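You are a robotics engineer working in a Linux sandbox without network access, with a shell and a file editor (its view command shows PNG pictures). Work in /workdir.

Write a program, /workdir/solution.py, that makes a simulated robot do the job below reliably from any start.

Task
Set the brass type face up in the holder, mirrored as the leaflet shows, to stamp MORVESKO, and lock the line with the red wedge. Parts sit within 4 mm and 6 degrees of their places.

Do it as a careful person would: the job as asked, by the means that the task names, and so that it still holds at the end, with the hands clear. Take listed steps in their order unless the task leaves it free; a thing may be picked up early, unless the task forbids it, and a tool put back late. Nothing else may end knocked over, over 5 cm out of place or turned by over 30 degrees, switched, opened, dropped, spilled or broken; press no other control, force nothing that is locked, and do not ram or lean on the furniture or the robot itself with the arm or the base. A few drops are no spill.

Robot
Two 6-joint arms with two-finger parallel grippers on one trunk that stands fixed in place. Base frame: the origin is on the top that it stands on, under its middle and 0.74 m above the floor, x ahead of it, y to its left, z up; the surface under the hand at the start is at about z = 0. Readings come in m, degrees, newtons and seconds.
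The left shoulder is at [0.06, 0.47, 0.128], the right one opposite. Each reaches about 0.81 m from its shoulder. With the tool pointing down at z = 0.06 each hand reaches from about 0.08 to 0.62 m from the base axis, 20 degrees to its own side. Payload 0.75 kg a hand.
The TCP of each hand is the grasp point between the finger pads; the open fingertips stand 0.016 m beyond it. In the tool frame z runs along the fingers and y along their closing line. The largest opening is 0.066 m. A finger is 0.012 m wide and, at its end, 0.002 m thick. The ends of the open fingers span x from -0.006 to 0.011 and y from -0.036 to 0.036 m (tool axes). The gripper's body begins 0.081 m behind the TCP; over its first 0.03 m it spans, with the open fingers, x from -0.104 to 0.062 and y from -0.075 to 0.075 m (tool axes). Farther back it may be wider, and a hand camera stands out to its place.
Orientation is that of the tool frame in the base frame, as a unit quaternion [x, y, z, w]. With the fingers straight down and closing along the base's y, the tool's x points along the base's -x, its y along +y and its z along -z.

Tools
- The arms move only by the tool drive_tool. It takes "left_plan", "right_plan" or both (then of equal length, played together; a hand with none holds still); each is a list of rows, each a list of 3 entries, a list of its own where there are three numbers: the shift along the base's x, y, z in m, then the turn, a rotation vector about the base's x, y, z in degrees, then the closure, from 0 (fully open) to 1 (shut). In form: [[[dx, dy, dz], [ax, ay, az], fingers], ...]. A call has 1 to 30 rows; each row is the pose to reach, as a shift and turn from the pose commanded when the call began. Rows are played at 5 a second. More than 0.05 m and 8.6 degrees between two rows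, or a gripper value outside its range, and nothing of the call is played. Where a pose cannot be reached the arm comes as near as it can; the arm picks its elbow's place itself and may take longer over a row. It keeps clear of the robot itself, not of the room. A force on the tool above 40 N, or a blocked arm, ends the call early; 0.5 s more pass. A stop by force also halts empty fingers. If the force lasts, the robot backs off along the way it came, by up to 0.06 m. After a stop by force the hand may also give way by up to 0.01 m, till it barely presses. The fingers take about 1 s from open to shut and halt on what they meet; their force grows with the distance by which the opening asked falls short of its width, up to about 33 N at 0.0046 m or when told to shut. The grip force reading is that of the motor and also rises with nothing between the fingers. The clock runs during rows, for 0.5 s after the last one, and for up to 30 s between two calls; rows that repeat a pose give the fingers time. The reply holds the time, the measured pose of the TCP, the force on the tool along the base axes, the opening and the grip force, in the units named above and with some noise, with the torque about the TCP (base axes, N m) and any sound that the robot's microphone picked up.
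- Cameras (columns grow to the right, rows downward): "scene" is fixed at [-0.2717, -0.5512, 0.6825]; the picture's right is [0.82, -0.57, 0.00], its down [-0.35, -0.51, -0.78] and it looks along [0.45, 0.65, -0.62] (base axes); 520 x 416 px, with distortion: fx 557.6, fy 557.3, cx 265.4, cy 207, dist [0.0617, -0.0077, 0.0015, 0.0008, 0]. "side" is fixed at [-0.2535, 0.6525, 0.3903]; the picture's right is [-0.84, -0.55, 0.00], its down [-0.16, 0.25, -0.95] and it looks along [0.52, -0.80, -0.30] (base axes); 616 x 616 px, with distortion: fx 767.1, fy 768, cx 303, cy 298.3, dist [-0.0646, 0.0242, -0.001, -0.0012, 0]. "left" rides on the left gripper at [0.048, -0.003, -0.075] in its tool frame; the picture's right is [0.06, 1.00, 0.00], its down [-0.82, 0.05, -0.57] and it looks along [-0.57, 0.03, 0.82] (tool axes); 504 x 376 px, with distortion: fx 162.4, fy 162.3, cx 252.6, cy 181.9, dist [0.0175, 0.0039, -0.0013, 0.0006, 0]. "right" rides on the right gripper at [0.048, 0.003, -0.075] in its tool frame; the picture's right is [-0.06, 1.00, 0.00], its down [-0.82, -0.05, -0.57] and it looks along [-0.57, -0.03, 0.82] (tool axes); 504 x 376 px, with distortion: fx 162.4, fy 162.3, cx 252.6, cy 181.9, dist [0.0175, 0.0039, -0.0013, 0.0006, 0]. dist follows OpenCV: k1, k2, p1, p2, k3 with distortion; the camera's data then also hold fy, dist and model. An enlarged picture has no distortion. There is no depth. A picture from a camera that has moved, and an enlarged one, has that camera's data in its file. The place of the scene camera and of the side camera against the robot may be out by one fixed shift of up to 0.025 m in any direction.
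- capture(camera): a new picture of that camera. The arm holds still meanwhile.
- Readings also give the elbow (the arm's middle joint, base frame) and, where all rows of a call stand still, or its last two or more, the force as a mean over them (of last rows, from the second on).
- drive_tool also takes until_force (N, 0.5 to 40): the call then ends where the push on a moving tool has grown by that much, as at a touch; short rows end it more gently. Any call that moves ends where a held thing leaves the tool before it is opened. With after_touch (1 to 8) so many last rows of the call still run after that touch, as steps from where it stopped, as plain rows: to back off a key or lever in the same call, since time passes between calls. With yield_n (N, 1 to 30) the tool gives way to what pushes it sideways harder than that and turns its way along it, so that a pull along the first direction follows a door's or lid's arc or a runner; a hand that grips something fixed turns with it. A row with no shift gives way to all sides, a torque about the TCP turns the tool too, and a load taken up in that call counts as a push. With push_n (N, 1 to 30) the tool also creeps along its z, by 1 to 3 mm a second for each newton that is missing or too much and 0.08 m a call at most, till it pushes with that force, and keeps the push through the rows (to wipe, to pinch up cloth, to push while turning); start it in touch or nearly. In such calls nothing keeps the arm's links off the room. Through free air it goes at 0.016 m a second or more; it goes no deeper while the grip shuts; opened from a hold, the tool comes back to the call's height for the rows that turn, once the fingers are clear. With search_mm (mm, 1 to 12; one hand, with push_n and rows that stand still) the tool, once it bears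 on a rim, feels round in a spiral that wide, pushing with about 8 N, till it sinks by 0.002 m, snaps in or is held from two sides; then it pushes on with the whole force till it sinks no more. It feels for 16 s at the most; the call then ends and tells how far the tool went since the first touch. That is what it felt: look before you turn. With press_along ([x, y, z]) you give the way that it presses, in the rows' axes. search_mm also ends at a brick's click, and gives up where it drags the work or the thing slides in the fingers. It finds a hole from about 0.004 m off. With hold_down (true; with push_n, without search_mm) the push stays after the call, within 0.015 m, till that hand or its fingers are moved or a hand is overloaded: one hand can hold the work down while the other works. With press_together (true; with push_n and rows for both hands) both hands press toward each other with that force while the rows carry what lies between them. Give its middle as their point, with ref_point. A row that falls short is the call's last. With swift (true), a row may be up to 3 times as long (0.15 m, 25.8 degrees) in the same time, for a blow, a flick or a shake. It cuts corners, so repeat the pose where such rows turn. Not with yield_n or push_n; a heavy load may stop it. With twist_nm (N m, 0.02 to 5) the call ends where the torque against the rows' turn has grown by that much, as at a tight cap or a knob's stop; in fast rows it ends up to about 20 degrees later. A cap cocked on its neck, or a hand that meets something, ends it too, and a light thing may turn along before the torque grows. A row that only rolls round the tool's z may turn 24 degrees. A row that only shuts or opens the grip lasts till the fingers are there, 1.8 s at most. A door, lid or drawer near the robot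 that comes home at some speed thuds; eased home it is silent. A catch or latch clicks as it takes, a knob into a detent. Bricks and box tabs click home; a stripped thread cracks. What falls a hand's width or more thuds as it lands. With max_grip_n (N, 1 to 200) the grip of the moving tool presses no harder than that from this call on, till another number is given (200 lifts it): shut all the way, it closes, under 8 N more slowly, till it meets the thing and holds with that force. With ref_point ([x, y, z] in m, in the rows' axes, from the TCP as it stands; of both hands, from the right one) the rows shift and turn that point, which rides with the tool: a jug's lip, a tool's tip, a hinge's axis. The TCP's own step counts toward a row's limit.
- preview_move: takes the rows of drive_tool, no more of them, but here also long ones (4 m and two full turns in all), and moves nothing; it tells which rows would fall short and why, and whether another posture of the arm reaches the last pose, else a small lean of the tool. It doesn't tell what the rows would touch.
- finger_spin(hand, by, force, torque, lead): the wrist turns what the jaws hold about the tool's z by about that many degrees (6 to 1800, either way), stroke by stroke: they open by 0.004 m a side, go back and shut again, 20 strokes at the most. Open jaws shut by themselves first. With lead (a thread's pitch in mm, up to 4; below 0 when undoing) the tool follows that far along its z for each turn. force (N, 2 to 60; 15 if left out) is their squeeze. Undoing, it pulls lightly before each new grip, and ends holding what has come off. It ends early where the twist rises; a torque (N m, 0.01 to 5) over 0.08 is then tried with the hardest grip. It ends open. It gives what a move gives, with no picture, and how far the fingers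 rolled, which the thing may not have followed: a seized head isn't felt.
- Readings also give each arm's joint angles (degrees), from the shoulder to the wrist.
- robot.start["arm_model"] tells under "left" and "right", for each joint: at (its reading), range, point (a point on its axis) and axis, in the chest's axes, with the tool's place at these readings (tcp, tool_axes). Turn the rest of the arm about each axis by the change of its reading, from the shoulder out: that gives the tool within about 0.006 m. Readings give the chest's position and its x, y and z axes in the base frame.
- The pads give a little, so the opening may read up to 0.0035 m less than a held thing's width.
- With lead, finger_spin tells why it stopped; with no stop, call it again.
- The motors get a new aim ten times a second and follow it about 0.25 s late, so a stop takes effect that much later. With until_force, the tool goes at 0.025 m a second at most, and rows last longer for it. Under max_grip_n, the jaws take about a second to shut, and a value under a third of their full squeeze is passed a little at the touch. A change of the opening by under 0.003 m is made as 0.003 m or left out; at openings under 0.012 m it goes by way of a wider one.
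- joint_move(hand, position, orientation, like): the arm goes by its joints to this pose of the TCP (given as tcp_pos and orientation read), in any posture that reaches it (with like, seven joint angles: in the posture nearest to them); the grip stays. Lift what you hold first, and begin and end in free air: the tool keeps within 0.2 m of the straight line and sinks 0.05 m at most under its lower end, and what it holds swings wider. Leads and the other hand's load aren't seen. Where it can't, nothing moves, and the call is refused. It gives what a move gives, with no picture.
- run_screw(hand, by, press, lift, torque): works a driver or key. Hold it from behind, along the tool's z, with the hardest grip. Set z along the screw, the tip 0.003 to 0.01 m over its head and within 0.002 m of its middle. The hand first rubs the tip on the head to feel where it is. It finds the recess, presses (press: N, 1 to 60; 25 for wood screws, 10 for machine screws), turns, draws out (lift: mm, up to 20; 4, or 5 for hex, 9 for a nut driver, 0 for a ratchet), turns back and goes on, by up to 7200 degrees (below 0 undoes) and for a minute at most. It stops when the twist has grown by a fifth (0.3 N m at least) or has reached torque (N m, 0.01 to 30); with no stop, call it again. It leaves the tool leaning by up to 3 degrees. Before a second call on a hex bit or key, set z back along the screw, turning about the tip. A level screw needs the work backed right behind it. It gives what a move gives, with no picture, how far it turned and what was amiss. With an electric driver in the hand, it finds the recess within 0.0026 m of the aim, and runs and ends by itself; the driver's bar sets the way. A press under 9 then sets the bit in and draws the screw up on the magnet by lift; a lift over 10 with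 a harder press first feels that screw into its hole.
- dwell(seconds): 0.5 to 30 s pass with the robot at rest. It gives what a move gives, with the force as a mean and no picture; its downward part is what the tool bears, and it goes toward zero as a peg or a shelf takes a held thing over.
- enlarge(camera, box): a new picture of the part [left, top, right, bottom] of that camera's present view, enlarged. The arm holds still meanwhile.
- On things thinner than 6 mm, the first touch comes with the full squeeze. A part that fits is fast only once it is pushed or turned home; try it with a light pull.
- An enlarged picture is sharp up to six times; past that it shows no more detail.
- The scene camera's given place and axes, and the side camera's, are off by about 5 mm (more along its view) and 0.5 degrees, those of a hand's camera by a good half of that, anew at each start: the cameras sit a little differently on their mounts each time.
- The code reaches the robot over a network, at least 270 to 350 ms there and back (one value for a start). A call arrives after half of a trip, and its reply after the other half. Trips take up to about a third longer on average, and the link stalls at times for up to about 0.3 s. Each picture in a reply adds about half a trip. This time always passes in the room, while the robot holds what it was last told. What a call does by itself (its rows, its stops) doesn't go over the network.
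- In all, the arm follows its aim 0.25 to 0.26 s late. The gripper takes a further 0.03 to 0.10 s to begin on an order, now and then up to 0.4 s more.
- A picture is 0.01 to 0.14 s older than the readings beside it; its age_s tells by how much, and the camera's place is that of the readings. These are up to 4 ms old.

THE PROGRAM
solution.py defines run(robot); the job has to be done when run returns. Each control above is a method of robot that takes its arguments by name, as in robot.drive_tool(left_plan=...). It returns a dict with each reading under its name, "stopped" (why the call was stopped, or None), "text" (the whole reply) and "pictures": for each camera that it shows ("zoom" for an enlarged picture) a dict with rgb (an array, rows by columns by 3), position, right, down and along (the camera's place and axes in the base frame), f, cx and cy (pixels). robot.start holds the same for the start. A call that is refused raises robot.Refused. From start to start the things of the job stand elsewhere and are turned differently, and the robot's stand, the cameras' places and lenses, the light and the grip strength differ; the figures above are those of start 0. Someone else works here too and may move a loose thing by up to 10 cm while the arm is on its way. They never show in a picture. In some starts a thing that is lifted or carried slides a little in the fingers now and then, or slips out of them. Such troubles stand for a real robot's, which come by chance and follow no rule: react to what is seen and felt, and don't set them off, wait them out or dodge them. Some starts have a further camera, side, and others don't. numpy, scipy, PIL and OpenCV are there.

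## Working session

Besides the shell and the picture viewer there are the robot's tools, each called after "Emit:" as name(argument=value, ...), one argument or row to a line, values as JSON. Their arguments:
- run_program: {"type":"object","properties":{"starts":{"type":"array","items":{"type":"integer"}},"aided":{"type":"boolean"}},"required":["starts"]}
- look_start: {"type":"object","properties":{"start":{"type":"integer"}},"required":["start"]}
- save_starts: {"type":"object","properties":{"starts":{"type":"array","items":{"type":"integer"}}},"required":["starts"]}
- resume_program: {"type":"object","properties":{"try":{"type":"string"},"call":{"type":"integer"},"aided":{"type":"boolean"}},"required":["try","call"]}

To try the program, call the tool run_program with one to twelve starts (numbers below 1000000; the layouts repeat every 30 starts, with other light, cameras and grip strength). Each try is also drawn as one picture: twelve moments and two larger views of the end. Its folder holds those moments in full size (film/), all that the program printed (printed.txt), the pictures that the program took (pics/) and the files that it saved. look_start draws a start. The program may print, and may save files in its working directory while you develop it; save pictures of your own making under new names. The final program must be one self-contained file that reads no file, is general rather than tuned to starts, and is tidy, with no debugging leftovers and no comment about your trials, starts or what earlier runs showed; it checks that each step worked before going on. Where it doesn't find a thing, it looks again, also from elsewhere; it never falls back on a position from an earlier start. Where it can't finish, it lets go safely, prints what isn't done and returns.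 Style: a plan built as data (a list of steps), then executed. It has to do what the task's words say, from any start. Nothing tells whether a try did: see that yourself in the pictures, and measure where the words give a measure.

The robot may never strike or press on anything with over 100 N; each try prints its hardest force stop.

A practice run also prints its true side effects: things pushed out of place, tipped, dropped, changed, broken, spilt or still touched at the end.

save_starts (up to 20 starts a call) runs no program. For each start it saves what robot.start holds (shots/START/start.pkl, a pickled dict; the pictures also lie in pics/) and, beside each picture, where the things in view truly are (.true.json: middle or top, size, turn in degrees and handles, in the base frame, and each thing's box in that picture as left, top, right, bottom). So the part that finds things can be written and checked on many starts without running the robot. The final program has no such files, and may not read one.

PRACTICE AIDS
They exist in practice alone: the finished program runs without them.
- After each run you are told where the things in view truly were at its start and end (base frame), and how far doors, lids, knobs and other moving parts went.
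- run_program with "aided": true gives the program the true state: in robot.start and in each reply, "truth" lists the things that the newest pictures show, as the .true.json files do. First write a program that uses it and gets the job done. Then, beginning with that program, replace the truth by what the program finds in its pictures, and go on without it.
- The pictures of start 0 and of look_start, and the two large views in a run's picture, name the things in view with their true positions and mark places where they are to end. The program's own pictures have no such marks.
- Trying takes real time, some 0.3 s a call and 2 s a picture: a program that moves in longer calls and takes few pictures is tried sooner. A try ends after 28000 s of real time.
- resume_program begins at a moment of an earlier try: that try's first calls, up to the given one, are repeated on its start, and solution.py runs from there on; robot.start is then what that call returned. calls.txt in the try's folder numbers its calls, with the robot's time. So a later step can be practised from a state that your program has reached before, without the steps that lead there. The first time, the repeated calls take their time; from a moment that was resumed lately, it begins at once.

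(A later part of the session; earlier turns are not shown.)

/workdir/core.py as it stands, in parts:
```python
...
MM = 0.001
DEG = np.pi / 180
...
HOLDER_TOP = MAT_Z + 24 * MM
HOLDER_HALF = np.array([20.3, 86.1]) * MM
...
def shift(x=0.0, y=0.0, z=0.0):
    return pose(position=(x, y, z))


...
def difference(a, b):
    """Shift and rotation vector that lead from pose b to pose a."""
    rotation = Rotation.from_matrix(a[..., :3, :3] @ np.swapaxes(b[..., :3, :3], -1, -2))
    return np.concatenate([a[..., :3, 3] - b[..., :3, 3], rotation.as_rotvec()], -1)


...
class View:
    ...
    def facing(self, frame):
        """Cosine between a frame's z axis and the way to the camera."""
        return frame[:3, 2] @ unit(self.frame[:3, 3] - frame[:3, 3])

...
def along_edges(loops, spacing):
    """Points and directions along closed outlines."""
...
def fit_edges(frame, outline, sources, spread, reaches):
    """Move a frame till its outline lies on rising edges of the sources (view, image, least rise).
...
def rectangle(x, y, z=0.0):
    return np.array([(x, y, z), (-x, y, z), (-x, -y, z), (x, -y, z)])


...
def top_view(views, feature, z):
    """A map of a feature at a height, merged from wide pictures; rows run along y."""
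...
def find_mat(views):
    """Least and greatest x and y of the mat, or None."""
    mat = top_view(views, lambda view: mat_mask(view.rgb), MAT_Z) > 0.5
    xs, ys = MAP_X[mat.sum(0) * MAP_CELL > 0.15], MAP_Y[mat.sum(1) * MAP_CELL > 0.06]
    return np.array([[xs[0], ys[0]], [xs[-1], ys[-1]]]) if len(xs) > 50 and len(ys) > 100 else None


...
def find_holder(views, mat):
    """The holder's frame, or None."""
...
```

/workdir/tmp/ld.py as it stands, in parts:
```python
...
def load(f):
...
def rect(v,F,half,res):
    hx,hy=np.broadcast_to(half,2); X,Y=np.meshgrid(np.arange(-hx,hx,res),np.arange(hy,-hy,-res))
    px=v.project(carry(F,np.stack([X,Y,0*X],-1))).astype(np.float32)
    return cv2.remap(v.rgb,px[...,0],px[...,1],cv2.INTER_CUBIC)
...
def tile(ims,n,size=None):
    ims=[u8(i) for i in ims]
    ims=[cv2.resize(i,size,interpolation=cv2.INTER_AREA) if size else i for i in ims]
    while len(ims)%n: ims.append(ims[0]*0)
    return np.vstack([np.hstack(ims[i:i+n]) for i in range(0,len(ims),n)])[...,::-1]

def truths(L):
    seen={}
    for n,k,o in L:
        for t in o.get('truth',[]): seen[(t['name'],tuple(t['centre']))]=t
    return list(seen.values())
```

```bash
cd /workdir; cat src/40_seeing.py src/50_room.py
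```

```text
# ---------------------------------------------------------------------------- types and wedge

ON_A_PLANE = np.array([5 * MM, 5 * MM, 1e-5, 1e-4, 1e-4, 0.2])
UPRIGHT = np.array([5 * MM, 5 * MM, 5 * MM, 1e-4, 1e-4, 0.2])
ANY_WAY = np.array([5 * MM, 5 * MM, 5 * MM, 0.3, 0.3, 0.3])
GLYPH_CELL, GLYPH_CELLS = 0.6 * MM, 43
TO_GLYPH = shift(z=TYPE_HEIGHT / 2 + RELIEF)
COMPASS = np.array([(np.cos(angle), np.sin(angle)) for angle in np.arange(24) * 15 * DEG])
FACES = [spin(), spin(x=np.pi), spin(x=np.pi / 2), spin(x=-np.pi / 2), spin(y=np.pi / 2), spin(y=-np.pi / 2)]


def rectangle(x, y, z=0.0):
    return np.array([(x, y, z), (-x, y, z), (-x, -y, z), (x, -y, z)])


def glyph_loops(letter):
    return [np.pad(np.reshape(loop, (-1, 2)) * 0.1 * MM, ((0, 0), (0, 1))) for loop in GLYPHS[letter]]


def size_of(kind):
    return WEDGE_SIZE if kind == WEDGE else np.array([TYPE_WIDTHS[kind] * MM, TYPE_DEPTH, TYPE_HEIGHT])


def hull_of(kind, width=None):
    """Corners of a piece around the middle of its body."""
    x, y, z = size_of(kind) / 2
    if kind == WEDGE:
        levels = ((x - MM, y - MM, z), (x, y, z - MM), (x, y, 8 * MM - z), (8.2 * MM, 8.05 * MM, -z))
        return np.vstack([rectangle(*level) for level in levels])
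    x = x if width is None else width / 2
    relief = rectangle(x - 2.2 * MM, 6.3 * MM) if kind == UNREAD else glyph_loops(kind)[0]
    return np.vstack([rectangle(x, y, z), rectangle(x, y, -z), carry(TO_GLYPH, relief)])


@dataclass(eq=False)
class Piece:
    """A type or the wedge: x runs along the line, y toward the letter's top, z toward its face."""
    kind: str
    frame: np.ndarray
    sure: bool = True
    sense_known: bool = True

    @property
    def place(self):
        return self.frame[:3, 3]

    @property
    def upright(self):
        return self.frame[2, 2] > np.cos(8 * DEG)

    @property
    def foot(self):
        return carry(self.frame, hull_of(self.kind))[:, 2].min()

    @property
    def box(self):
        if not self.sure:
            return shift(*self.place), np.full(3, 15 * MM)
        relief = 0 if self.kind == WEDGE else RELIEF / 2
        return self.frame @ shift(z=relief), size_of(self.kind) / 2 + (0, 0, relief)


def colour_of(view, kind):
    return view.red if kind == WEDGE else view.brass


def patches(view, kind, gap):
    """Pixels of each connected patch of a piece's colour; gaps of so many pixels are bridged."""
    mask = ((colour_of(view, kind) > 0.5) & (view.visible > 0)).astype(np.uint8)
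    mask = cv2.morphologyEx(mask, cv2.MORPH_OPEN, np.ones((2, 2), np.uint8), anchor=(0, 0)) if gap > 3 else mask
    joined = cv2.morphologyEx(mask, cv2.MORPH_CLOSE, np.ones((gap | 1, gap | 1), np.uint8))
    labels = cv2.connectedComponents(joined)[1] * mask
    return [np.argwhere(labels == label)[:, ::-1] for label in np.flatnonzero(np.bincount(labels.ravel()) >= 12) if label]


def spot_pieces(view):
    """Rough places of what looks like a type or the wedge in a wide picture."""
    found = []
    for kind in (UNREAD, WEDGE):
        for patch in patches(view, kind, 3):
            hull = cv2.convexHull(patch.astype(np.int32))[:, 0]
            outline = view.at_height(hull, MAT_Z + 10 * MM)
            moments = cv2.moments((outline[:, :2] / MM).astype(np.float32))
            if moments["m00"] > 60 and norm(np.ptp(outline, axis=0)) < 0.1:
                place = np.array([moments["m10"], moments["m01"], 0]) / moments["m00"] * MM + (0, 0, outline[0, 2])
                if view.facing(shift(*place)) > np.cos(58 * DEG):
                    found.append(Piece(kind, shift(*place), sure=False))
    return found


def flattened(view, image, frame, xs, ys):
    """The image as it lies on a frame's xy plane."""
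    grid = np.stack([*np.meshgrid(xs, ys), np.zeros((len(ys), len(xs)))], -1)
    return sample(image, view.project(carry(frame, grid)))


@lru_cache
def glyph_templates(angles):
    """Normalised pictures of each face at each angle, and the masks of those faces."""
    keys, pictures, masks, fine = list(product(GLYPHS, angles)), [], [], 4
    for letter, angle in keys:
        layers = []
        for loops in (glyph_loops(letter), [rectangle(*(size_of(letter)[:2] / 2 - 0.6 * MM))]):
            canvas = np.zeros((GLYPH_CELLS * fine,) * 2, np.float32)
            cells = [carry(spin(z=angle * DEG), loop)[:, :2] / GLYPH_CELL + GLYPH_CELLS / 2 for loop in loops]
            cv2.fillPoly(canvas, [np.round(loop * fine - 0.5).astype(np.int32) for loop in cells], 1)
            layers.append(cv2.resize(canvas, (GLYPH_CELLS,) * 2, interpolation=cv2.INTER_AREA).ravel())
        glyph, face = layers[0], (layers[1] > 0.5).astype(np.float32)
        pictures.append(unit((glyph - glyph[face > 0].mean()) * face))
        masks.append(face)
    return keys, np.array(pictures).T, np.array(masks).T


def read_glyph(view, face, span, angles=tuple(range(0, 360, 6))):
    """Best match of a letter on the plane of a face frame within span: score, letter and the piece's frame."""
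    reach = int(span / GLYPH_CELL)
    steps = np.arange(-reach - GLYPH_CELLS // 2, reach + GLYPH_CELLS // 2 + 1) * GLYPH_CELL
    image = cv2.GaussianBlur(view.light, (0, 0), 0.35 * GLYPH_CELL * view.scale(face[:3, 3]))
    patch = flattened(view, image, face, steps, steps)
    windows = np.lib.stride_tricks.sliding_window_view(patch - patch.mean(), (GLYPH_CELLS,) * 2)
    windows = windows.reshape(-1, GLYPH_CELLS ** 2)
    keys, pictures, masks = glyph_templates(angles)
    scatter = windows ** 2 @ masks - (windows @ masks) ** 2 / masks.sum(0)
    scores = windows @ pictures / np.sqrt(np.maximum(scatter, 0) + 0.1 * masks.sum(0))
    window, best = np.unravel_index(scores.argmax(), scores.shape)
    y, x = (np.array(divmod(window, 2 * reach + 1)) - reach) * GLYPH_CELL
    letter, angle = keys[best]
    return scores[window, best], letter, face @ shift(x, y) @ spin(z=angle * DEG) @ inv(TO_GLYPH)


def fit_glyph(view, letter, frame, spread, reaches=(1.2, 0.8, 0.6, 0.5, 0.5)):
    """Refine a type's frame by the edges of its letter."""
    face, share = fit_edges(frame @ TO_GLYPH, along_edges(glyph_loops(letter), 0.8 * MM), [(view, view.light, 0.25)],
                            spread, np.array(reaches) * MM)
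    return face @ inv(TO_GLYPH), share


def read_upright(view, place, span=8 * MM):
    """The standing type whose middle is near the line of sight to a place, or None."""
    pixel = view.project(place)
    faces = [shift(*view.at_height(pixel, floor + TYPE_HEIGHT / 2)) @ TO_GLYPH for floor in (MAT_Z, 0)]
    score, letter, frame = max((read_glyph(view, face, span) for face in faces), key=lambda match: match[0])
    frame, share = fit_glyph(view, letter, frame, UPRIGHT)
    if score < 0.75 or share < 0.7 or abs(fit_glyph(view, letter, frame, ANY_WAY)[0][2, 2]) < np.cos(6 * DEG):
        return None
    return Piece(letter, frame, sense_known=letter not in "OSN")


def settle_sense(piece, view):
    """Tell the ends of a symmetric letter apart by the label on the side below its foot."""
    for flip in (spin(), spin(z=np.pi)):
        side = piece.frame @ flip @ shift(y=-TYPE_DEPTH / 2) @ spin(x=np.pi / 2)
        if piece.sense_known or view.facing(side) < 0.3:
            continue
        xs, ys = np.arange(-4.5, 4.6, 0.25) * MM, np.arange(0, 8.6, 0.25) * MM
        if not view.shows(view.project(carry(side, rectangle(5 * MM, 8 * MM)))).all():
            continue
        patch = flattened(view, view.light, side, xs, ys)
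        ink = cv2.morphologyEx(patch, cv2.MORPH_BLACKHAT, np.ones((9, 9), np.uint8)) / np.median(patch)
        piece.ink = np.percentile(ink, 92)
        if flattened(view, view.brass, side, xs, ys).mean() > 0.8:
            piece.frame = piece.frame @ flip @ spin(z=0 if piece.ink > 0.12 else np.pi)
            piece.sense_known = True


class Silhouette:
    """How far a piece's patch of colour reaches in each direction of a picture."""

    def __init__(self, view, kind, place):
        self.view, self.scale, self.extent = view, view.scale(place), None
        middle = view.project(place)
        near = [patch for patch in patches(view, kind, int(2.5 * MM * self.scale))
                if len(patch) > (6 * MM * self.scale) ** 2 and norm(patch - middle, axis=1).min() < 12 * MM * self.scale]
        if near:
            patch = min(near, key=lambda patch: norm(patch.mean(0) - middle))
            self.extent = (patch @ COMPASS.T).max(0) + 0.5
            self.middle = 2 * (self.extent @ COMPASS) / len(COMPASS)
            self.cut = ~view.shows(patch[(patch @ COMPASS.T).argmax(0)] + 3 * COMPASS)

    def misses(self, points):
        """By how many millimetres the points' hull exceeds the patch."""
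        excess = ((self.view.project(points) @ COMPASS.T).max(-2) - self.extent) / self.scale / MM
        return np.where(self.cut, np.minimum(excess, 0), excess)


def fit_silhouettes(silhouettes, kind, frame, spread, width=None):
    """Refine a piece's frame, and an unread type's width; returns the misfit in millimetres as well."""
    def misfit(x):
        corners = hull_of(kind, None if width is None else np.clip(width + x[6] * 3 * MM, 13 * MM, 19.2 * MM))
        points = carry(nudged(frame, x[:6] * spread), corners)
        return np.concatenate([silhouette.misses(points) for silhouette in silhouettes] + [0.2 * x])

    fit = least_squares(misfit, np.zeros(7), loss="soft_l1", f_scale=0.3, diff_step=1e-3, max_nfev=15)
    return np.minimum(np.abs(fit.fun[:-7]), 1.5).mean(), nudged(frame, fit.x[:6] * spread)


def laid_flat(frame, kind):
    """The frame resting squarely on the mat or the table, if it nearly does; else None."""
    axis = frame[:3, np.argmax(np.abs(frame[2, :3]))]
    axis = axis * np.sign(axis[2])
    flat = nudged(frame, np.append(np.zeros(3), np.cross(axis, (0, 0, 1))))
    foot = Piece(kind, flat).foot
    floor = min((0, MAT_Z), key=lambda z: abs(z - foot))
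    return shift(z=floor - foot) @ flat if axis[2] > np.cos(8 * DEG) and abs(floor - foot) < 3 * MM else None


def rough_frames(silhouettes, kind, width, count):
    """Distinct frames in which a piece would show about these silhouettes."""
    rays = [unit(each.view.frame[:3, :3] @ each.view.rays(each.middle)) for each in silhouettes]
    across = [np.eye(3) - np.outer(ray, ray) for ray in rays]
    middle = np.linalg.solve(sum(across), sum(a @ each.view.frame[:3, 3] for a, each in zip(across, silhouettes)))
    turns = Rotation.from_euler("ZYZ", list(product(range(0, 360, 15), range(0, 181, 15), range(0, 180, 15))), True)
    corners = hull_of(kind, width) @ np.swapaxes(turns.as_matrix(), 1, 2) + middle
    costs = 0
    for silhouette in silhouettes:
        misses = silhouette.misses(corners)
        costs += np.minimum(np.abs(misses - misses @ COMPASS @ COMPASS.T * 2 / len(COMPASS)), 2).mean(1)
    frames = []
    for index in np.argsort(costs):
        rotation = turns[index].as_matrix()
        if all((np.sum(rotation * other[:3, :3], 0) ** (2, 2, 1)).min() < 0.85 for other in frames):
            frames.append(pose(rotation, middle))
        if len(frames) == count:
            return frames


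def make_out(views, kind, place):
    """A piece in any position, from enlarged pictures taken from several sides; or None."""
    silhouettes = [each for each in (Silhouette(view, kind, place) for view in views) if each.extent is not None]
    if len(silhouettes) < 2:
        return None
    fits = [fit_silhouettes(silhouettes, kind, frame, ANY_WAY, width)
            for width in ([None] if kind == WEDGE else [14.5 * MM, 18 * MM])
            for frame in rough_frames(silhouettes, kind, width, 12 if kind == WEDGE else 7)]
    fits.sort(key=lambda fit: fit[0])
    misfit, frame = fits[0]
    if kind != WEDGE:
        faces = [frame @ face @ shift(z=abs(face[:3, 2]) @ size_of(kind) / 2 + RELIEF / 2) for face in FACES]
        quarters = tuple(angle + nudge for angle in range(0, 360, 90) for nudge in (-5, 0, 5))
        matches = [read_glyph(view, face, 4 * MM, quarters) for face in faces for view in views if view.facing(face) > 0.3]
        score, letter, lettered = max(matches, key=lambda match: match[0])
        unseen = [fit for fit in fits if all(view.facing(fit[1] @ TO_GLYPH) < 0.4 for view in views)]
        if score > 0.7:
            kind, (misfit, frame) = letter, fit_silhouettes(silhouettes, letter, lettered, ANY_WAY)
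        elif unseen:
            misfit, frame = unseen[0]
    flat = laid_flat(frame, kind)
    if flat is not None and kind != UNREAD:
        frame = fit_silhouettes(silhouettes, kind, flat, ON_A_PLANE)[1]
    piece = Piece(kind, frame, sense_known=kind not in ("O", "S", "N"))
    piece.misfit, piece.fits = misfit, fits
    return piece if misfit < 0.6 else None


# ---------------------------------------------------------------------------- mat, holder and leaflet

MAP_CELL = 2 * MM
MAP_X, MAP_Y = np.arange(0.03, 0.62, MAP_CELL), np.arange(-0.55, 0.55, MAP_CELL)


def top_view(views, feature, z):
    """A map of a feature at a height, merged from wide pictures; rows run along y."""
    grid = np.stack([*np.meshgrid(MAP_X, MAP_Y), np.full((len(MAP_Y), len(MAP_X)), z)], -1)
    total, weights = 0, 1e-6
    for view in views:
        pixels, sight = view.project(grid), unit(grid - view.frame[:3, 3])
        weight = view.shows(pixels) * (sight @ view.frame[:3, 2] > 0.4) * (sight[..., 2] < -0.45) * sight[..., 2] ** 6
        total, weights = total + weight * sample(feature(view).astype(np.float32), pixels), weights + weight
    return total / weights


def find_mat(views):
    """Least and greatest x and y of the mat, or None."""
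    mat = top_view(views, lambda view: mat_mask(view.rgb), MAT_Z) > 0.5
    xs, ys = MAP_X[mat.sum(0) * MAP_CELL > 0.15], MAP_Y[mat.sum(1) * MAP_CELL > 0.06]
    return np.array([[xs[0], ys[0]], [xs[-1], ys[-1]]]) if len(xs) > 50 and len(ys) > 100 else None


def fit_holder(views, frame, reaches=(2.5, 1.5, 1, 0.8, 0.8)):
    """Refine the holder's frame by the outline of its top; None where it isn't there."""
    outline = along_edges([rectangle(*HOLDER_HALF, -0.4 * MM)], 1.5 * MM)
    spread = np.array([5 * MM, 1.5 * MM, 1e-5, 1e-4, 1e-4, 2 * DEG])
    frame, share = fit_edges(frame, outline, [(view, view.grey, 0.06) for view in views], spread, np.array(reaches) * MM)
    return frame if share > 0.45 else None


def find_holder(views, mat):
    """The holder's frame, or None."""
    grey = top_view(views, lambda view: view.grey, HOLDER_TOP).astype(np.float32)
    grey *= np.outer((MAP_Y > mat[0, 1]) & (MAP_Y < mat[1, 1]), (MAP_X > mat[0, 0]) & (MAP_X < mat[1, 0]))
    best = (0.45, None)
    for angle in np.arange(-20, 21, 2) * DEG:
        inner, outer = np.zeros((2, 111, 111), np.float32)
        for canvas, half in ((inner, HOLDER_HALF), (outer, HOLDER_HALF + 8 * MM)):
            corners = carry(spin(z=angle), rectangle(*half))[:, :2] / MAP_CELL + 55
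            cv2.fillConvexPoly(canvas, np.round(corners).astype(np.int32), 1)
        scores = cv2.filter2D(grey, -1, inner / inner.sum() - (outer - inner) / (outer - inner).sum())
        row, column = np.unravel_index(scores.argmax(), scores.shape)
        if scores[row, column] > best[0]:
            best = scores[row, column], shift(MAP_X[column], MAP_Y[row], HOLDER_TOP) @ spin(z=angle)
    if best[1] is None:
        return None
    near = [view for view in views if view.facing(best[1]) > 0.7]
    return fit_holder(near, best[1], (4, 3, 2, 1.5, 1, 1))


def find_leaflet(views, mat):
    """A box that holds the leaning leaflet; where that isn't seen, a wall behind the whole mat."""
    def paper(view):
        return (view.grey > 0.6) & (view.light > 1.15 * np.median(view.light[mat_mask(view.rgb) | (view.grey < 0.3)]))

    white = ndimage.binary_opening(top_view(views, paper, 0) * (MAP_X > mat[1, 0]) > 0.5, np.ones((3, 2)))
    ys, xs = MAP_Y[white.any(1)], MAP_X[white.argmax(1)][white.any(1)]
    lines = list(product(mat[1, 0] + np.arange(0, 0.15, 2 * MM), np.tan(np.arange(-15, 15.1, 0.5) * DEG)))
    on_line = [np.abs(xs - x - slope * ys) < 3 * MM for x, slope in lines]
    best = int(np.argmax(np.sum(on_line, 1)))
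    (x, slope), ys = lines[best], ys[on_line[best]]
    if len(ys) * MAP_CELL < 0.1:
        x, slope, ys = mat[1, 0] + 15 * MM, 0, mat[:, 1]
    middle, half_width = (ys.min() + ys.max()) / 2, max(np.ptp(ys) / 2, 0.42 - np.ptp(ys) / 2) + 10 * MM
    foot = shift(x + slope * middle - 2 * MM, middle) @ spin(z=-np.arctan(slope)) @ spin(y=26 * DEG)
    return foot @ shift(0.05, 0, 0.14), np.array([0.05, half_width, 0.17])


# ---------------------------------------------------------------------------- room to move

def ring(x0, x1, y0, y1, z, spacing):
    """Points around a rectangle."""
    xs, ys = (np.linspace(a, b, int(np.ceil((b - a) / spacing)) + 1) for a, b in ((x0, x1), (y0, y1)))
    return [(x, y, z) for x, y in product(xs, ys) if x in (xs[0], xs[-1]) or y in (ys[0], ys[-1])]


def finger_points(opening):
    """Points on each of the two fingers, in the fingertip frame."""
    gap, finger = opening / MM / 2, []
    for up in (0, 3, 6, 9, 12, 16, 20, 25, 32, 40, 50, 62, 76):
        spread = min(up, 55)
        finger += ring(-5 - 0.34 * spread, 5 + 0.17 * spread, gap, gap + 2.5 + 0.52 * spread, -up, 3 + up / 6)
    return [np.array(finger) * (MM, side * MM, MM) for side in (1, -1)]


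@lru_cache
def gripper_points(opening):
    """Points on the gripper in the fingertip frame, and the distance that each is to keep from things."""
    body = [point for up in (97, 125, 160) for point in ring(-38, 38, -75, 75, -up, 14)]
    body += [point for up in (97, 125, 160) for point in ring(-107, -38, -32, 32, -up, 14)]
    body += [point for up in (84, 105, 130) for point in ring(30, 62, -22, 22, -up, 14)]
    body += [point for up in (190, 220, 250) for point in ring(-40, 40, -45, 45, -up, 30)]
    points = np.vstack([*finger_points(opening), np.array(body) * MM])
    return points, 1.2 * MM - 0.06 * points[:, 2]


def clearance(boxes, tips, opening, load=None):
    """Least spare distance between the gripper at these poses and the boxes (frame, half sizes)."""
    points, margins = gripper_points(round(opening, 3))
    if load is not None:
        points, margins = np.vstack([points, load]), np.append(margins, [3 * MM] * len(load))
    tips = np.reshape(tips, (-1, 4, 4))
    world = points @ np.swapaxes(tips[:, :3, :3], 1, 2) + tips[:, None, :3, 3]
    least = np.inf
    for frame, half in boxes:
        beyond = np.abs((world - frame[:3, 3]) @ frame[:3, :3]) - half
        distance = norm(np.maximum(beyond, 0), axis=-1) + np.minimum(beyond.max(-1), 0)
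        least = min(least, (distance - margins).min())
    return least
```

```bash
cd /workdir; cat solution.py dev.py tmp/ld.py tmp/p1.py; echo ------; cat runs/010_start4/solution.py
```

```text
import sys; sys.path.insert(0,'/workdir')
from dev import Log
from core import *
import time
np.set_printoptions(precision=2,suppress=True,linewidth=200)
def run(robot):
    rb=Log(robot); t0=time.time()
    ruling=Ruling(); ruling.origin=np.array([0.046,0.012])
    H={h:Hand(rb,h,ruling) for h in ('left','right')}
    seen={}
    def upd():
        for n,k,o in rb.log:
            for t in o.get('truth',[]): seen[(t['name'],tuple(t['centre']))]=t
    def note(h,v,tag): rb.note('view',h.name,v.frame,tag,getattr(v,'measured',None),h.eye,MAT_TINT/np.median(h.tints,0),h.opening)
    def park(h): h.move(hand_down(0.27,h.side*0.45,0.2,-h.side*0.5))
    try:
        for h in H.values(): h.take_stand(h.joints_for(hand_down(0.27,h.side*0.45,0.2,-h.side*0.5))); h.find_swing_limit()
        upd(); tr={t['name']:t for t in seen.values()}
        lf=tr.get('foil type leaflet'); 
        for h in H.values():
            for y,lean in ((0.33,-15),(0.24,0),(0.13,0),(0.02,0)):
                h.move(hand_down(0.24,h.side*y,0.11,-h.side*np.pi/2,lean*DEG)); v=h.look(); note(h,v,('survey',)); upd()
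                for t in list(seen.values()):
                    if t['name'] in('brass type','locking wedge','spare type') and not t.get('done'):
                        px=v.project(np.array(t['centre']))
                        if 20<px[0]<484 and 15<px[1]<140:
                            note(h,h.zoom(v,np.array(t['centre']),0.025),('piece',t))
            h.move(hand_down(0.27,h.side*0.15,0.08,-h.side*np.pi/2)); ok=sight_fingers(h); print(h.name,'fingers',ok,h.eye[:3,3]/MM,np.median(h.tints,0))
            if h.name=='left':
                for cam in ('side','scene'):
                    if cam in robot.start['pictures']:
                        c=View(robot.start['pictures'][cam]).project(h.tip[:3,3]+[0,0,0.09]); rb.note('gripper',h.tip); rb.enlarge(camera=cam,box=[int(max(0,c[0]-130)),int(max(0,c[1]-120)),int(min(500,c[0]+130)),int(min(410,c[1]+120))]) if 30<c[0]<480 and 30<c[1]<380 else None
            odd=[t for t in seen.values() if t['name'] in('brass type','locking wedge') and (t['tilt'] or t['centre'][2]<0.02 or t['name']=='locking wedge') and t['centre'][1]*h.side>0]
            for t in odd:
                p=np.array(t['centre'])
                for b in (10,100,190,280):
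                    eye=p+0.15*np.array([0.65*np.cos(b*DEG),0.65*np.sin(b*DEG),1]); best=None
                    for yaw,lean in product(range(0,360,30),(0,-15,15)):
                        T=hand_down(0,0,0,yaw*DEG,lean*DEG); T[:3,3]=eye-T[:3,:3]@h.eye[:3,3]
                        v.frame=T@h.eye; px=v.project(p)
                        if not(40<px[0]<464 and 25<px[1]<125) or h.slack(T)<0: continue
                        boxes=[(shift(0,0,0.2),np.array([0.045,0.045,0.2]))]
                        if lf: boxes.append((shift(lf['centre'][0]-0.11)@spin(y=27*DEG)@shift(0.05),np.array([0.05,1,0.3])))
                        if clearance(boxes,T,0.066)<0.005: continue
                        c=np.abs(h.joints_for(T)-h.joints).sum()+abs(lean)/20
                        if best is None or c<best[0]: best=(c,T)
                    if best:
                        up=lambda T:shift(z=max(0,0.12-T[2,3]))@T
                        h.move(up(h.tip),up(best[1]),best[1]); v=h.look(); note(h,v,('wide',t)); note(h,h.zoom(v,p,0.025),('around',t))
            h.move(shift(z=0.05)@h.tip); park(h)
    finally:
        rb.dump(); print('real',time.time()-t0)
"""Development helpers (not part of the final program)."""
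import numpy as np, pickle, atexit, time
from scipy.spatial.transform import Rotation as Rot
class Log:
    def __init__(s, robot):
        s.r=robot; s.log=[('start',{},robot.start)]; s.start=robot.start; s.last=robot.start; s.Refused=robot.Refused
    def __getattr__(s, name):
        f=getattr(s.r,name)
        def g(**kw):
            out=f(**kw); s.log.append((name,kw,out))
            if 'left_tcp_pos' in out: s.last=out
            return out
        return g
    def note(s,*a): s.log.append(('note',a,{}))
    def dump(s): pickle.dump(s.log,open('log.pkl','wb'))
def down(yaw=0.0, tilt=0.0):
    return Rot.from_euler('z',yaw,degrees=True)*Rot.from_quat([0,1,0,0])*Rot.from_euler('y',tilt,degrees=True)
def pose(r,h): return np.array(r[h+'_tcp_pos']), Rot.from_quat(r[h+'_orientation'])
def goto(rb,h,p,R,grip=0.0,hold=1,step=0.04,**kw):
    p0,R0=pose(rb.last,h)
    d=np.array(p)-p0; w=(R*R0.inv()).as_rotvec(degrees=True)
    n=int(max(1,np.ceil(np.linalg.norm(d)/step),np.ceil(np.linalg.norm(w)/8)))
    rows=[[list(d*i/n),list(w*i/n),grip] for i in range(1,n+1)]
    rows+= [rows[-1]]*hold
    return rb.drive_tool(**{h+'_plan':rows[:30]},**kw)
def rel(rb,h,d,w=(0,0,0),grip=0.0,n=1,hold=1,**kw):
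    d=np.array(d,float); w=np.array(w,float)
    rows=[[list(d*i/n),list(w*i/n),grip] for i in range(1,n+1)]
    rows+= [rows[-1]]*hold
    return rb.drive_tool(**{h+'_plan':rows},**kw)
import sys; sys.path.insert(0,'/workdir')
from core import *
import pickle
np.set_printoptions(precision=2,suppress=True,linewidth=200)
def load(f):
    L=pickle.load(open(f if f.endswith('pkl') else f'/workdir/runs/{f}/log.pkl','rb')); V=[]
    for j,(n,k,o) in enumerate(L):
        if 'left_tcp_pos' in o: last=o
        if n=='note' and k[0]=='view':
            src=L[j-1][2] if 'pictures' in L[j-1][2] else L[j-2][2]
            v=View(list(src['pictures'].values())[0]); v.frame=k[2]; v.hand=k[1]; v.tag=k[3]; v.extra=k[4:]; v.last=last; v.j=j; v.truth=src.get('truth'); v.wide=bool(v.dist.any()); V.append(v)
            if len(k)>6: 
                g=np.float32(k[6])
                if f.startswith('011'): g=g*np.float32([0.66/0.62,1,0.82/0.75])
                v.rgb=v.rgb*g; v.eye=k[5]; v.opening=k[7]; v.tip=v.frame@inv(v.eye)
                for fg in finger_points(v.opening): v.hide(carry(v.tip,fg))
    return L,V
def rect(v,F,half,res):
    hx,hy=np.broadcast_to(half,2); X,Y=np.meshgrid(np.arange(-hx,hx,res),np.arange(hy,-hy,-res))
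    px=v.project(carry(F,np.stack([X,Y,0*X],-1))).astype(np.float32)
    return cv2.remap(v.rgb,px[...,0],px[...,1],cv2.INTER_CUBIC)
def u8(a): return np.clip(a,0,255).astype(np.uint8)
def tile(ims,n,size=None):
    ims=[u8(i) for i in ims]
    ims=[cv2.resize(i,size,interpolation=cv2.INTER_AREA) if size else i for i in ims]
    while len(ims)%n: ims.append(ims[0]*0)
    return np.vstack([np.hstack(ims[i:i+n]) for i in range(0,len(ims),n)])[...,::-1]

def truths(L):
    seen={}
    for n,k,o in L:
        for t in o.get('truth',[]): seen[(t['name'],tuple(t['centre']))]=t
    return list(seen.values())
from ld import *
import time
for f in sys.argv[1:]:
    L,V=load(f); T=truths(L); tr={t['name']:t for t in T}; S=[v for v in V if v.tag[0]=='survey']
    t0=time.time(); mat=find_mat(S); H=find_holder(S,mat); lf=find_leaflet(S,mat); b=tr['foil type board']['centre']; l=tr['foil type leaflet']
    foot=lf[0]@shift(-0.05,0,-0.14)
    print(f,'mat',((mat-b[:2])/MM).ravel(),'holder',None if H is None else ((H[:2,3]-b[:2])/MM,heading(H[:3,0])/DEG),'leaf',(foot[:2,3]-l['centre'][:2])/MM,heading(foot[:3,0])/DEG-l['yaw']-90,lf[1][1],round(time.time()-t0,1))
    P=np.array([t['centre'] for t in T if t['name'] in('brass type','locking wedge','spare type')]); hit=np.zeros(len(P)); fp=[]
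    for v in S:
        for p in spot_pieces(v):
            d=norm(P[:,:2]-p.place[:2],axis=1)
            if d.min()<0.017: hit[d.argmin()]+=1
            else: fp.append((p.kind[0],*np.round((p.place[:2]-b[:2])/MM).astype(int).tolist()))
    print('  hits',hit,'false',fp)
    for v in V:
        if v.tag[0]=='piece' and v.tag[1]['name']!='locking wedge':
            t=v.tag[1]; c=np.array(t['centre']); t0=time.time()
            face=shift(*v.at_height(v.project(c),MAT_Z+0.0105))@TO_GLYPH; sc=read_glyph(v,face,0.008)
            p=read_upright(v,c)
            if p is None: print('   None',t['tilt'],sc[:2],fit_glyph(v,sc[1],sc[2],UPRIGHT)[1]); continue
            p.ink=None; settle_sense(p,v); a,sh=fit_glyph(v,p.kind,p.frame,ANY_WAY)
            print('  ',p.kind,round(sc[0],2),round(sh,2),(p.place-c)/MM+[0,0,1.5],round((heading(p.frame[:3,0])/DEG-t['yaw']+180)%360-180,1),'tilt',round(np.arccos(a[2,2])/DEG,1),'slant',round(np.arccos(v.facing(p.frame))/DEG),p.sense_known,p.ink,round(time.time()-t0,2))
------
import sys; sys.path.insert(0,'/workdir')
from dev import Log
from core import *
np.set_printoptions(precision=2,suppress=True,linewidth=200)
W=dict(M=19,O=17.2,R=14.9,V=16.1,E=13.2,S=14,K=15.5)
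def run(robot):
    rb=Log(robot)
    tr={t['name']:t for t in robot.start['truth']}
    bx,by,_=tr['foil type board']['centre']
    ruling=Ruling(); ruling.origin=np.array([0.046,0.012])
    H={h:Hand(rb,h,ruling) for h in ('left','right')}
    def look(h,tag,pt=None,rad=0.03):
        v=h.look(); rb.note('view',h.name,v.frame,tag,v.measured)
        if pt is not None:
            z=h.zoom(v,pt,rad); rb.note('view',h.name,z.frame,tag,None)
        return v
    def travel(h,T,z=0.085):
        t=h.tip
        if t[2,3]<z-0.005: h.move(shift(z=z-t[2,3])@t)
        h.move(shift(z=max(0,z-T[2,3]))@T)
    def park(h): travel(h,hand_down(0.25,h.side*0.36,0.2))
    def pick(h,x,y,yaw,top):
        c=[hand_down(x,y,top-0.008,yaw+k*np.pi) for k in (0,1)]
        T=max(c,key=lambda T:min(h.slack(T),h.chain.high[5]-abs(h.joints_for(T)[5]))-0.01*abs(h.joints_for(T)[5]))
        travel(h,T); h.set_opening(0.028); h.move(shift(z=0.035)@T); look(h,'pre',np.array([x,y,top]))
        m=h.settle(shift(z=0.015)@T); h.move(T); m2=difference(h.tip,T)
        h.set_opening(0); w=h.opening; t=h.tip
        print('pick',h.name,m[:3]/MM,m2[:3]/MM,difference(t,T)[:3]/MM,w,h.reading[h.name+'_gripper_force'])
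        return t,T
    try:
        for h in H.values(): h.take_stand(h.joints_for(hand_down(0.25,h.side*0.36,0.2))); h.find_swing_limit(); print(h.chain.high[0]/DEG)
        for h in H.values():
            for y,yaw in ((0.25,0),(0.22,-90),(0.12,-90),(0.15,40)):
                h.move(hand_down(bx-0.02,by+h.side*y,0.1,h.side*yaw*DEG)); look(h,'cal')
            h.move(hand_down(bx-0.02,by+h.side*0.22,0.08,-h.side*np.pi/2)); print('fingers',sight_fingers(h),h.eye[:3,3]/MM); park(h)
        types=[t for t in robot.start['truth'] if t['name']=='brass type']
        items=[(LINE[i],t) for i,t in enumerate(types)]+[('w',tr['locking wedge'])]
        end=by-0.0743; sx=bx-0.0548; last=None
        for ch,t in items:
            w=W.get(ch,20)*MM; x,y,_=t['centre']; yaw=t['yaw']*DEG; ht=0.021 if ch!='w' else 0.0205
            h=H['left' if y>0 else 'right']; ty=end+w/2
            if last and last is not h: park(last)
            g,T=pick(h,x,y,yaw,MAT_Z+ht); P=shift(x,y,MAT_Z)@spin(z=yaw); rel=inv(P)@T; rel[:3,3]=(inv(P)@g)[:3,3]; rel[1,3]=0
            if np.hypot(sx-0.06,ty-h.side*0.47)>0.55:
                sp=(bx+0.005,by+0.04); Q=shift(*sp,MAT_Z)@spin(z=-np.pi/2)@rel
                travel(h,Q); h.settle(shift(z=0.01)@Q); h.move(shift(z=-0.002)@Q,free=False); P=h.tip@inv(rel); h.set_opening(0.028); park(h)
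                h=H['left' if h.name=='right' else 'right']
                x,y=P[:2,3]; g,T=pick(h,x,y,-np.pi/2,MAT_Z+ht); P=shift(x,y,MAT_Z)@spin(z=-np.pi/2); rel=inv(P)@T; rel[:3,3]=(inv(P)@g)[:3,3]; rel[1,3]=0
            last=h
            gap=0.004 if ch!='w' else 0.0007
            Q=shift(sx,ty+gap,0.026)@spin(z=-np.pi/2)@rel
            travel(h,Q); h.move(shift(z=0.035)@Q); v=look(h,'held '+ch,h.tip[:3,3])
            m=h.settle(shift(z=0.014)@Q,(0.4*MM,1*MM,1*MM)); 
            f=lambda tag,T: print('  ',tag,difference(h.tip,T)[:3]/MM,h.reading[h.name+'_force'],h.opening)
            f('hover',shift(z=0.014)@Q)
            h.move(shift(z=0.002)@Q,pace=0.006,free=False); f('in',shift(z=0.002)@Q)
            if ch!='w':
                h.move(shift(y=-gap-0.002,z=0.002)@Q,pace=0.003,free=False); f('slid',shift(y=-gap,z=0.002)@Q)
            h.move(shift(y=-gap-0.001,z=-0.003)@Q,pace=0.003,free=False); f('down',shift(y=-gap)@Q)
            h.set_opening(0.028); f('open',shift(y=-gap)@Q)
            h.move(shift(z=0.04)@Q); look(h,'set '+ch,np.array([sx,ty,0.045]))
            print('  truth',[(t['centre'],t['yaw'],t['tilt']) for t in rb.log[-2][2]['truth'] if abs(t['centre'][0]-sx)<0.01 and abs(t['centre'][1]-ty)<0.009],round(ty,4))
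            end+=w
        h.set_opening(0); Q=hand_down(sx,ty+0.001,0.0465,heading(-h.tip[:3,0])); h.settle(shift(z=0.012)@Q)
        for z in (0.004,0,-0.004,-0.008,-0.012,-0.016,-0.02):
            h.move(shift(z=z)@Q,free=False); print('press',z,difference(h.tip,Q)[:3]/MM,h.reading[h.name+'_force'],[l for l in h.reading['text'].split('\n') if 'sound' in l or 'click' in l],[k for k in h.reading if 'sound' in k])
        h.move(shift(z=0.04)@Q); look(h,'pressed',np.array([sx,ty,0.045])); park(h)
    finally:
        rb.dump()
```

View /workdir/start0/pics/000_scene.png

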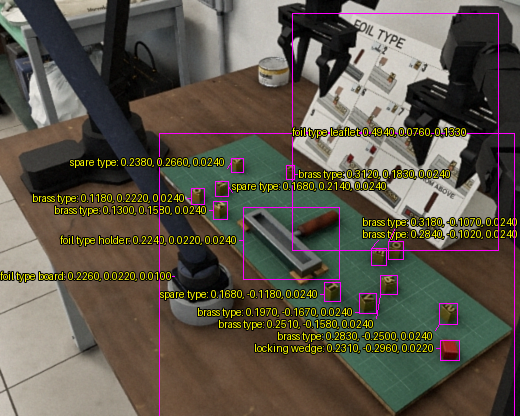

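```bash
cd /workdir/tmp; cat > h1.py <<'E'
from ld import *
ims=[]
for f in ['011_start1','011_start12','011_start18']:
    L,V=load(f); S=[v for v in V if v.tag[0]=='survey']
    rgb=np.stack([top_view(S,lambda v:v.rgb[...,c],HOLDER_TOP) for c in range(3)],-1)
    g=top_view(S,lambda v:v.grey,HOLDER_TOP)
    ims+= [rgb[::-1,:220],np.repeat(g[::-1,:220,None]*255,3,2)]
cv2.imwrite('a.png',cv2.resize(tile(ims,6),None,fx=1.3,fy=1.3))
L,V=load('011_start12'); S=[v for v in V if v.tag[0]=='survey']
cv2.imwrite('b.png',tile([v.rgb for v in S],3))
E
python h1.py
```

```text
(no output)
```

View /workdir/tmp/a.png

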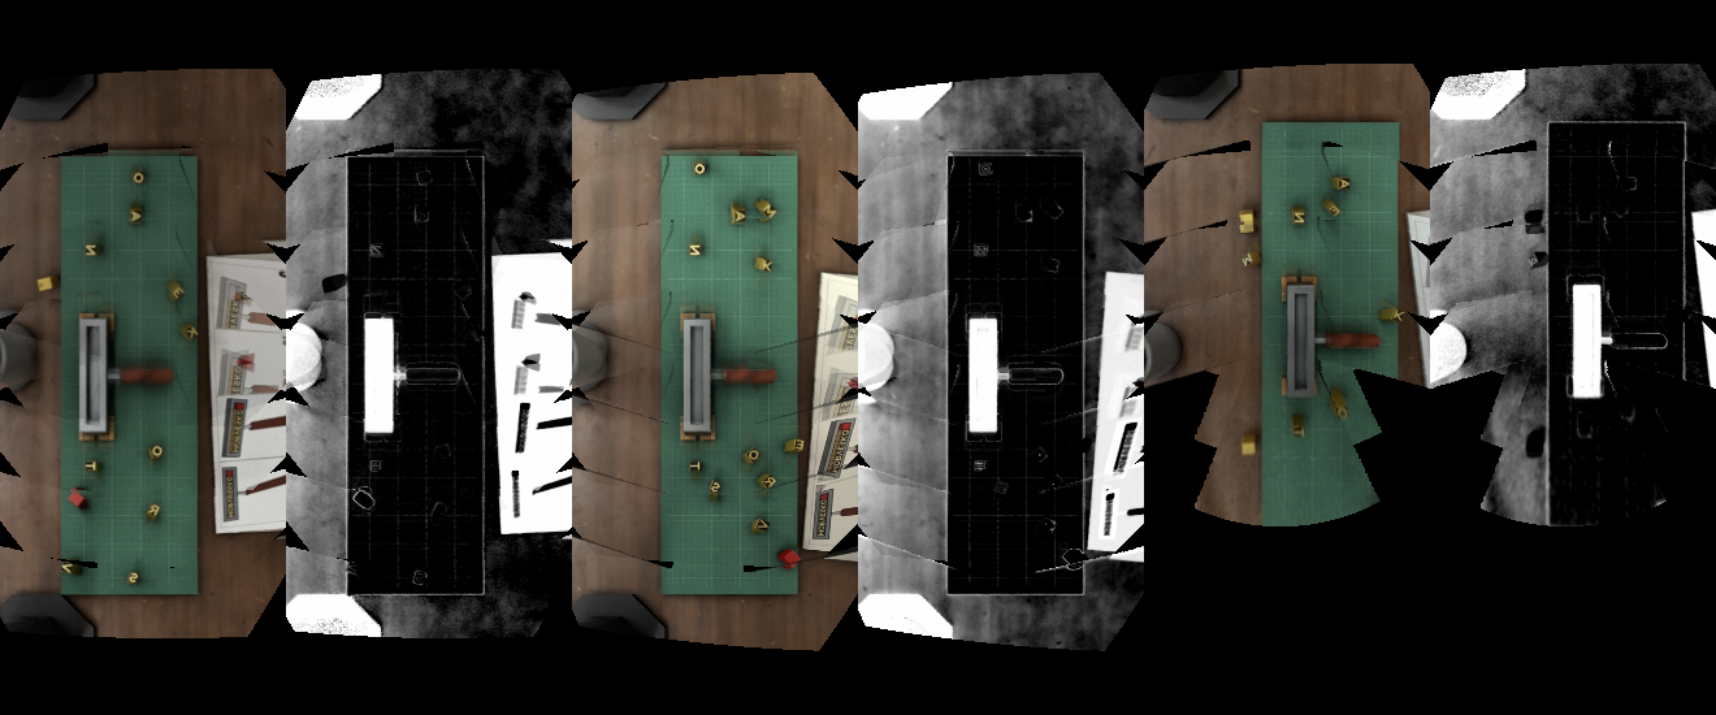

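View /workdir/tmp/b.png

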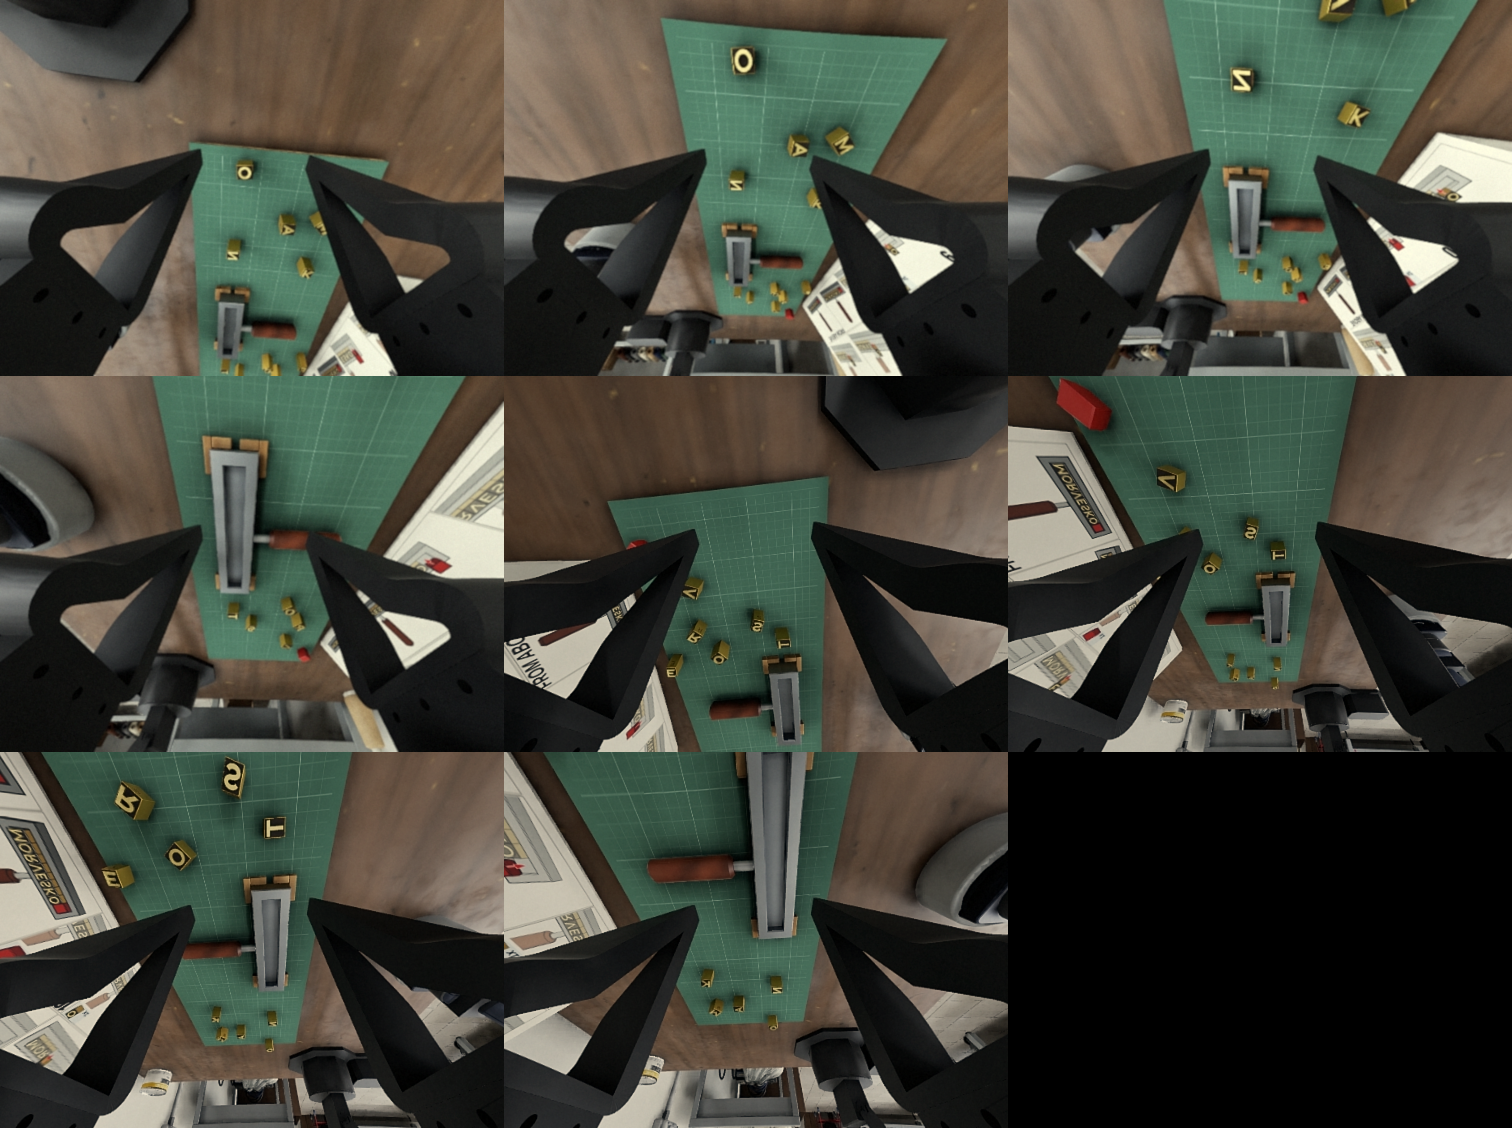

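```bash
cd /workdir/tmp; cat > h2.py <<'E'
from ld import *
import core
ims=[]
for f in ['011_start1','011_start12','011_start18']:
    L,V=load(f); S=[v for v in V if v.tag[0]=='survey']; T=truths(L); tr={t['name']:t for t in T}; b=tr['foil type board']['centre']
    F=shift(b[0]-0.0548,b[1],HOLDER_TOP)
    outline = along_edges([rectangle(*HOLDER_HALF, -0.4 * MM)], 1.5 * MM)
    spread = np.array([5 * MM, 1.5 * MM, 1e-5, 1e-4, 1e-4, 2 * DEG])
    for v in S:
        if v.facing(F)>0.7:
            fr,sh=fit_edges(F,outline,[(v,v.grey,0.06)],spread,np.array((2.5,1.5,1,.8,.8))*MM)
            print(f,round(v.facing(F),2),difference(fr,F)/[MM,MM,MM,DEG,DEG,DEG],sh)
            im=rect(v,F,(0.035,0.11),0.00025).copy()
            for hx,hy in ((20.3,86.1),(10.5,75.7)):
                cv2.rectangle(im,(int(140-hx*4),int(440-hy*4)),(int(140+hx*4),int(440+hy*4)),(255,0,0),1)
            ims.append(im)
    mat=find_mat(S); old=core.fit_holder; core.fit_holder=lambda v,fr,r:fr; H=find_holder(S,mat); core.fit_holder=old; print(None if H is None else difference(H,F)/[MM,MM,MM,DEG,DEG,DEG])
cv2.imwrite('a.png',tile(ims[:7],7))
E
python h2.py
```

```text
011_start1 0.82 [ 1.12  1.02  0.   -0.    0.    1.61] 0.18552036199095023
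011_start1 0.72 [ 1.07 -1.47  0.    0.    0.    1.41] 0.058823529411764705
011_start1 0.9 [ 0.49  0.83  0.    0.    0.   -1.32] 0.23404255319148937
[0.8 0.  0.  0.  0.  0. ]
011_start12 0.87 [-0.73  0.65  0.   -0.    0.    0.26] 0.28368794326241137
011_start12 0.75 [-0.63 -1.53  0.    0.    0.   -0.26] 0.31560283687943264
011_start12 0.97 [-0.87  0.07  0.    0.    0.   -0.07] 0.34893617021276596
[0.8 0.  0.  0.  0.  0. ]
011_start18 0.73 [-0.13  2.43  0.   -0.   -0.   -0.47] 0.1453900709219858
011_start18 0.95 [-0.04  0.51  0.   -0.   -0.   -0.35] 0.21311475409836064
[-1.2  2.   0.   0.   0.   0. ]
```

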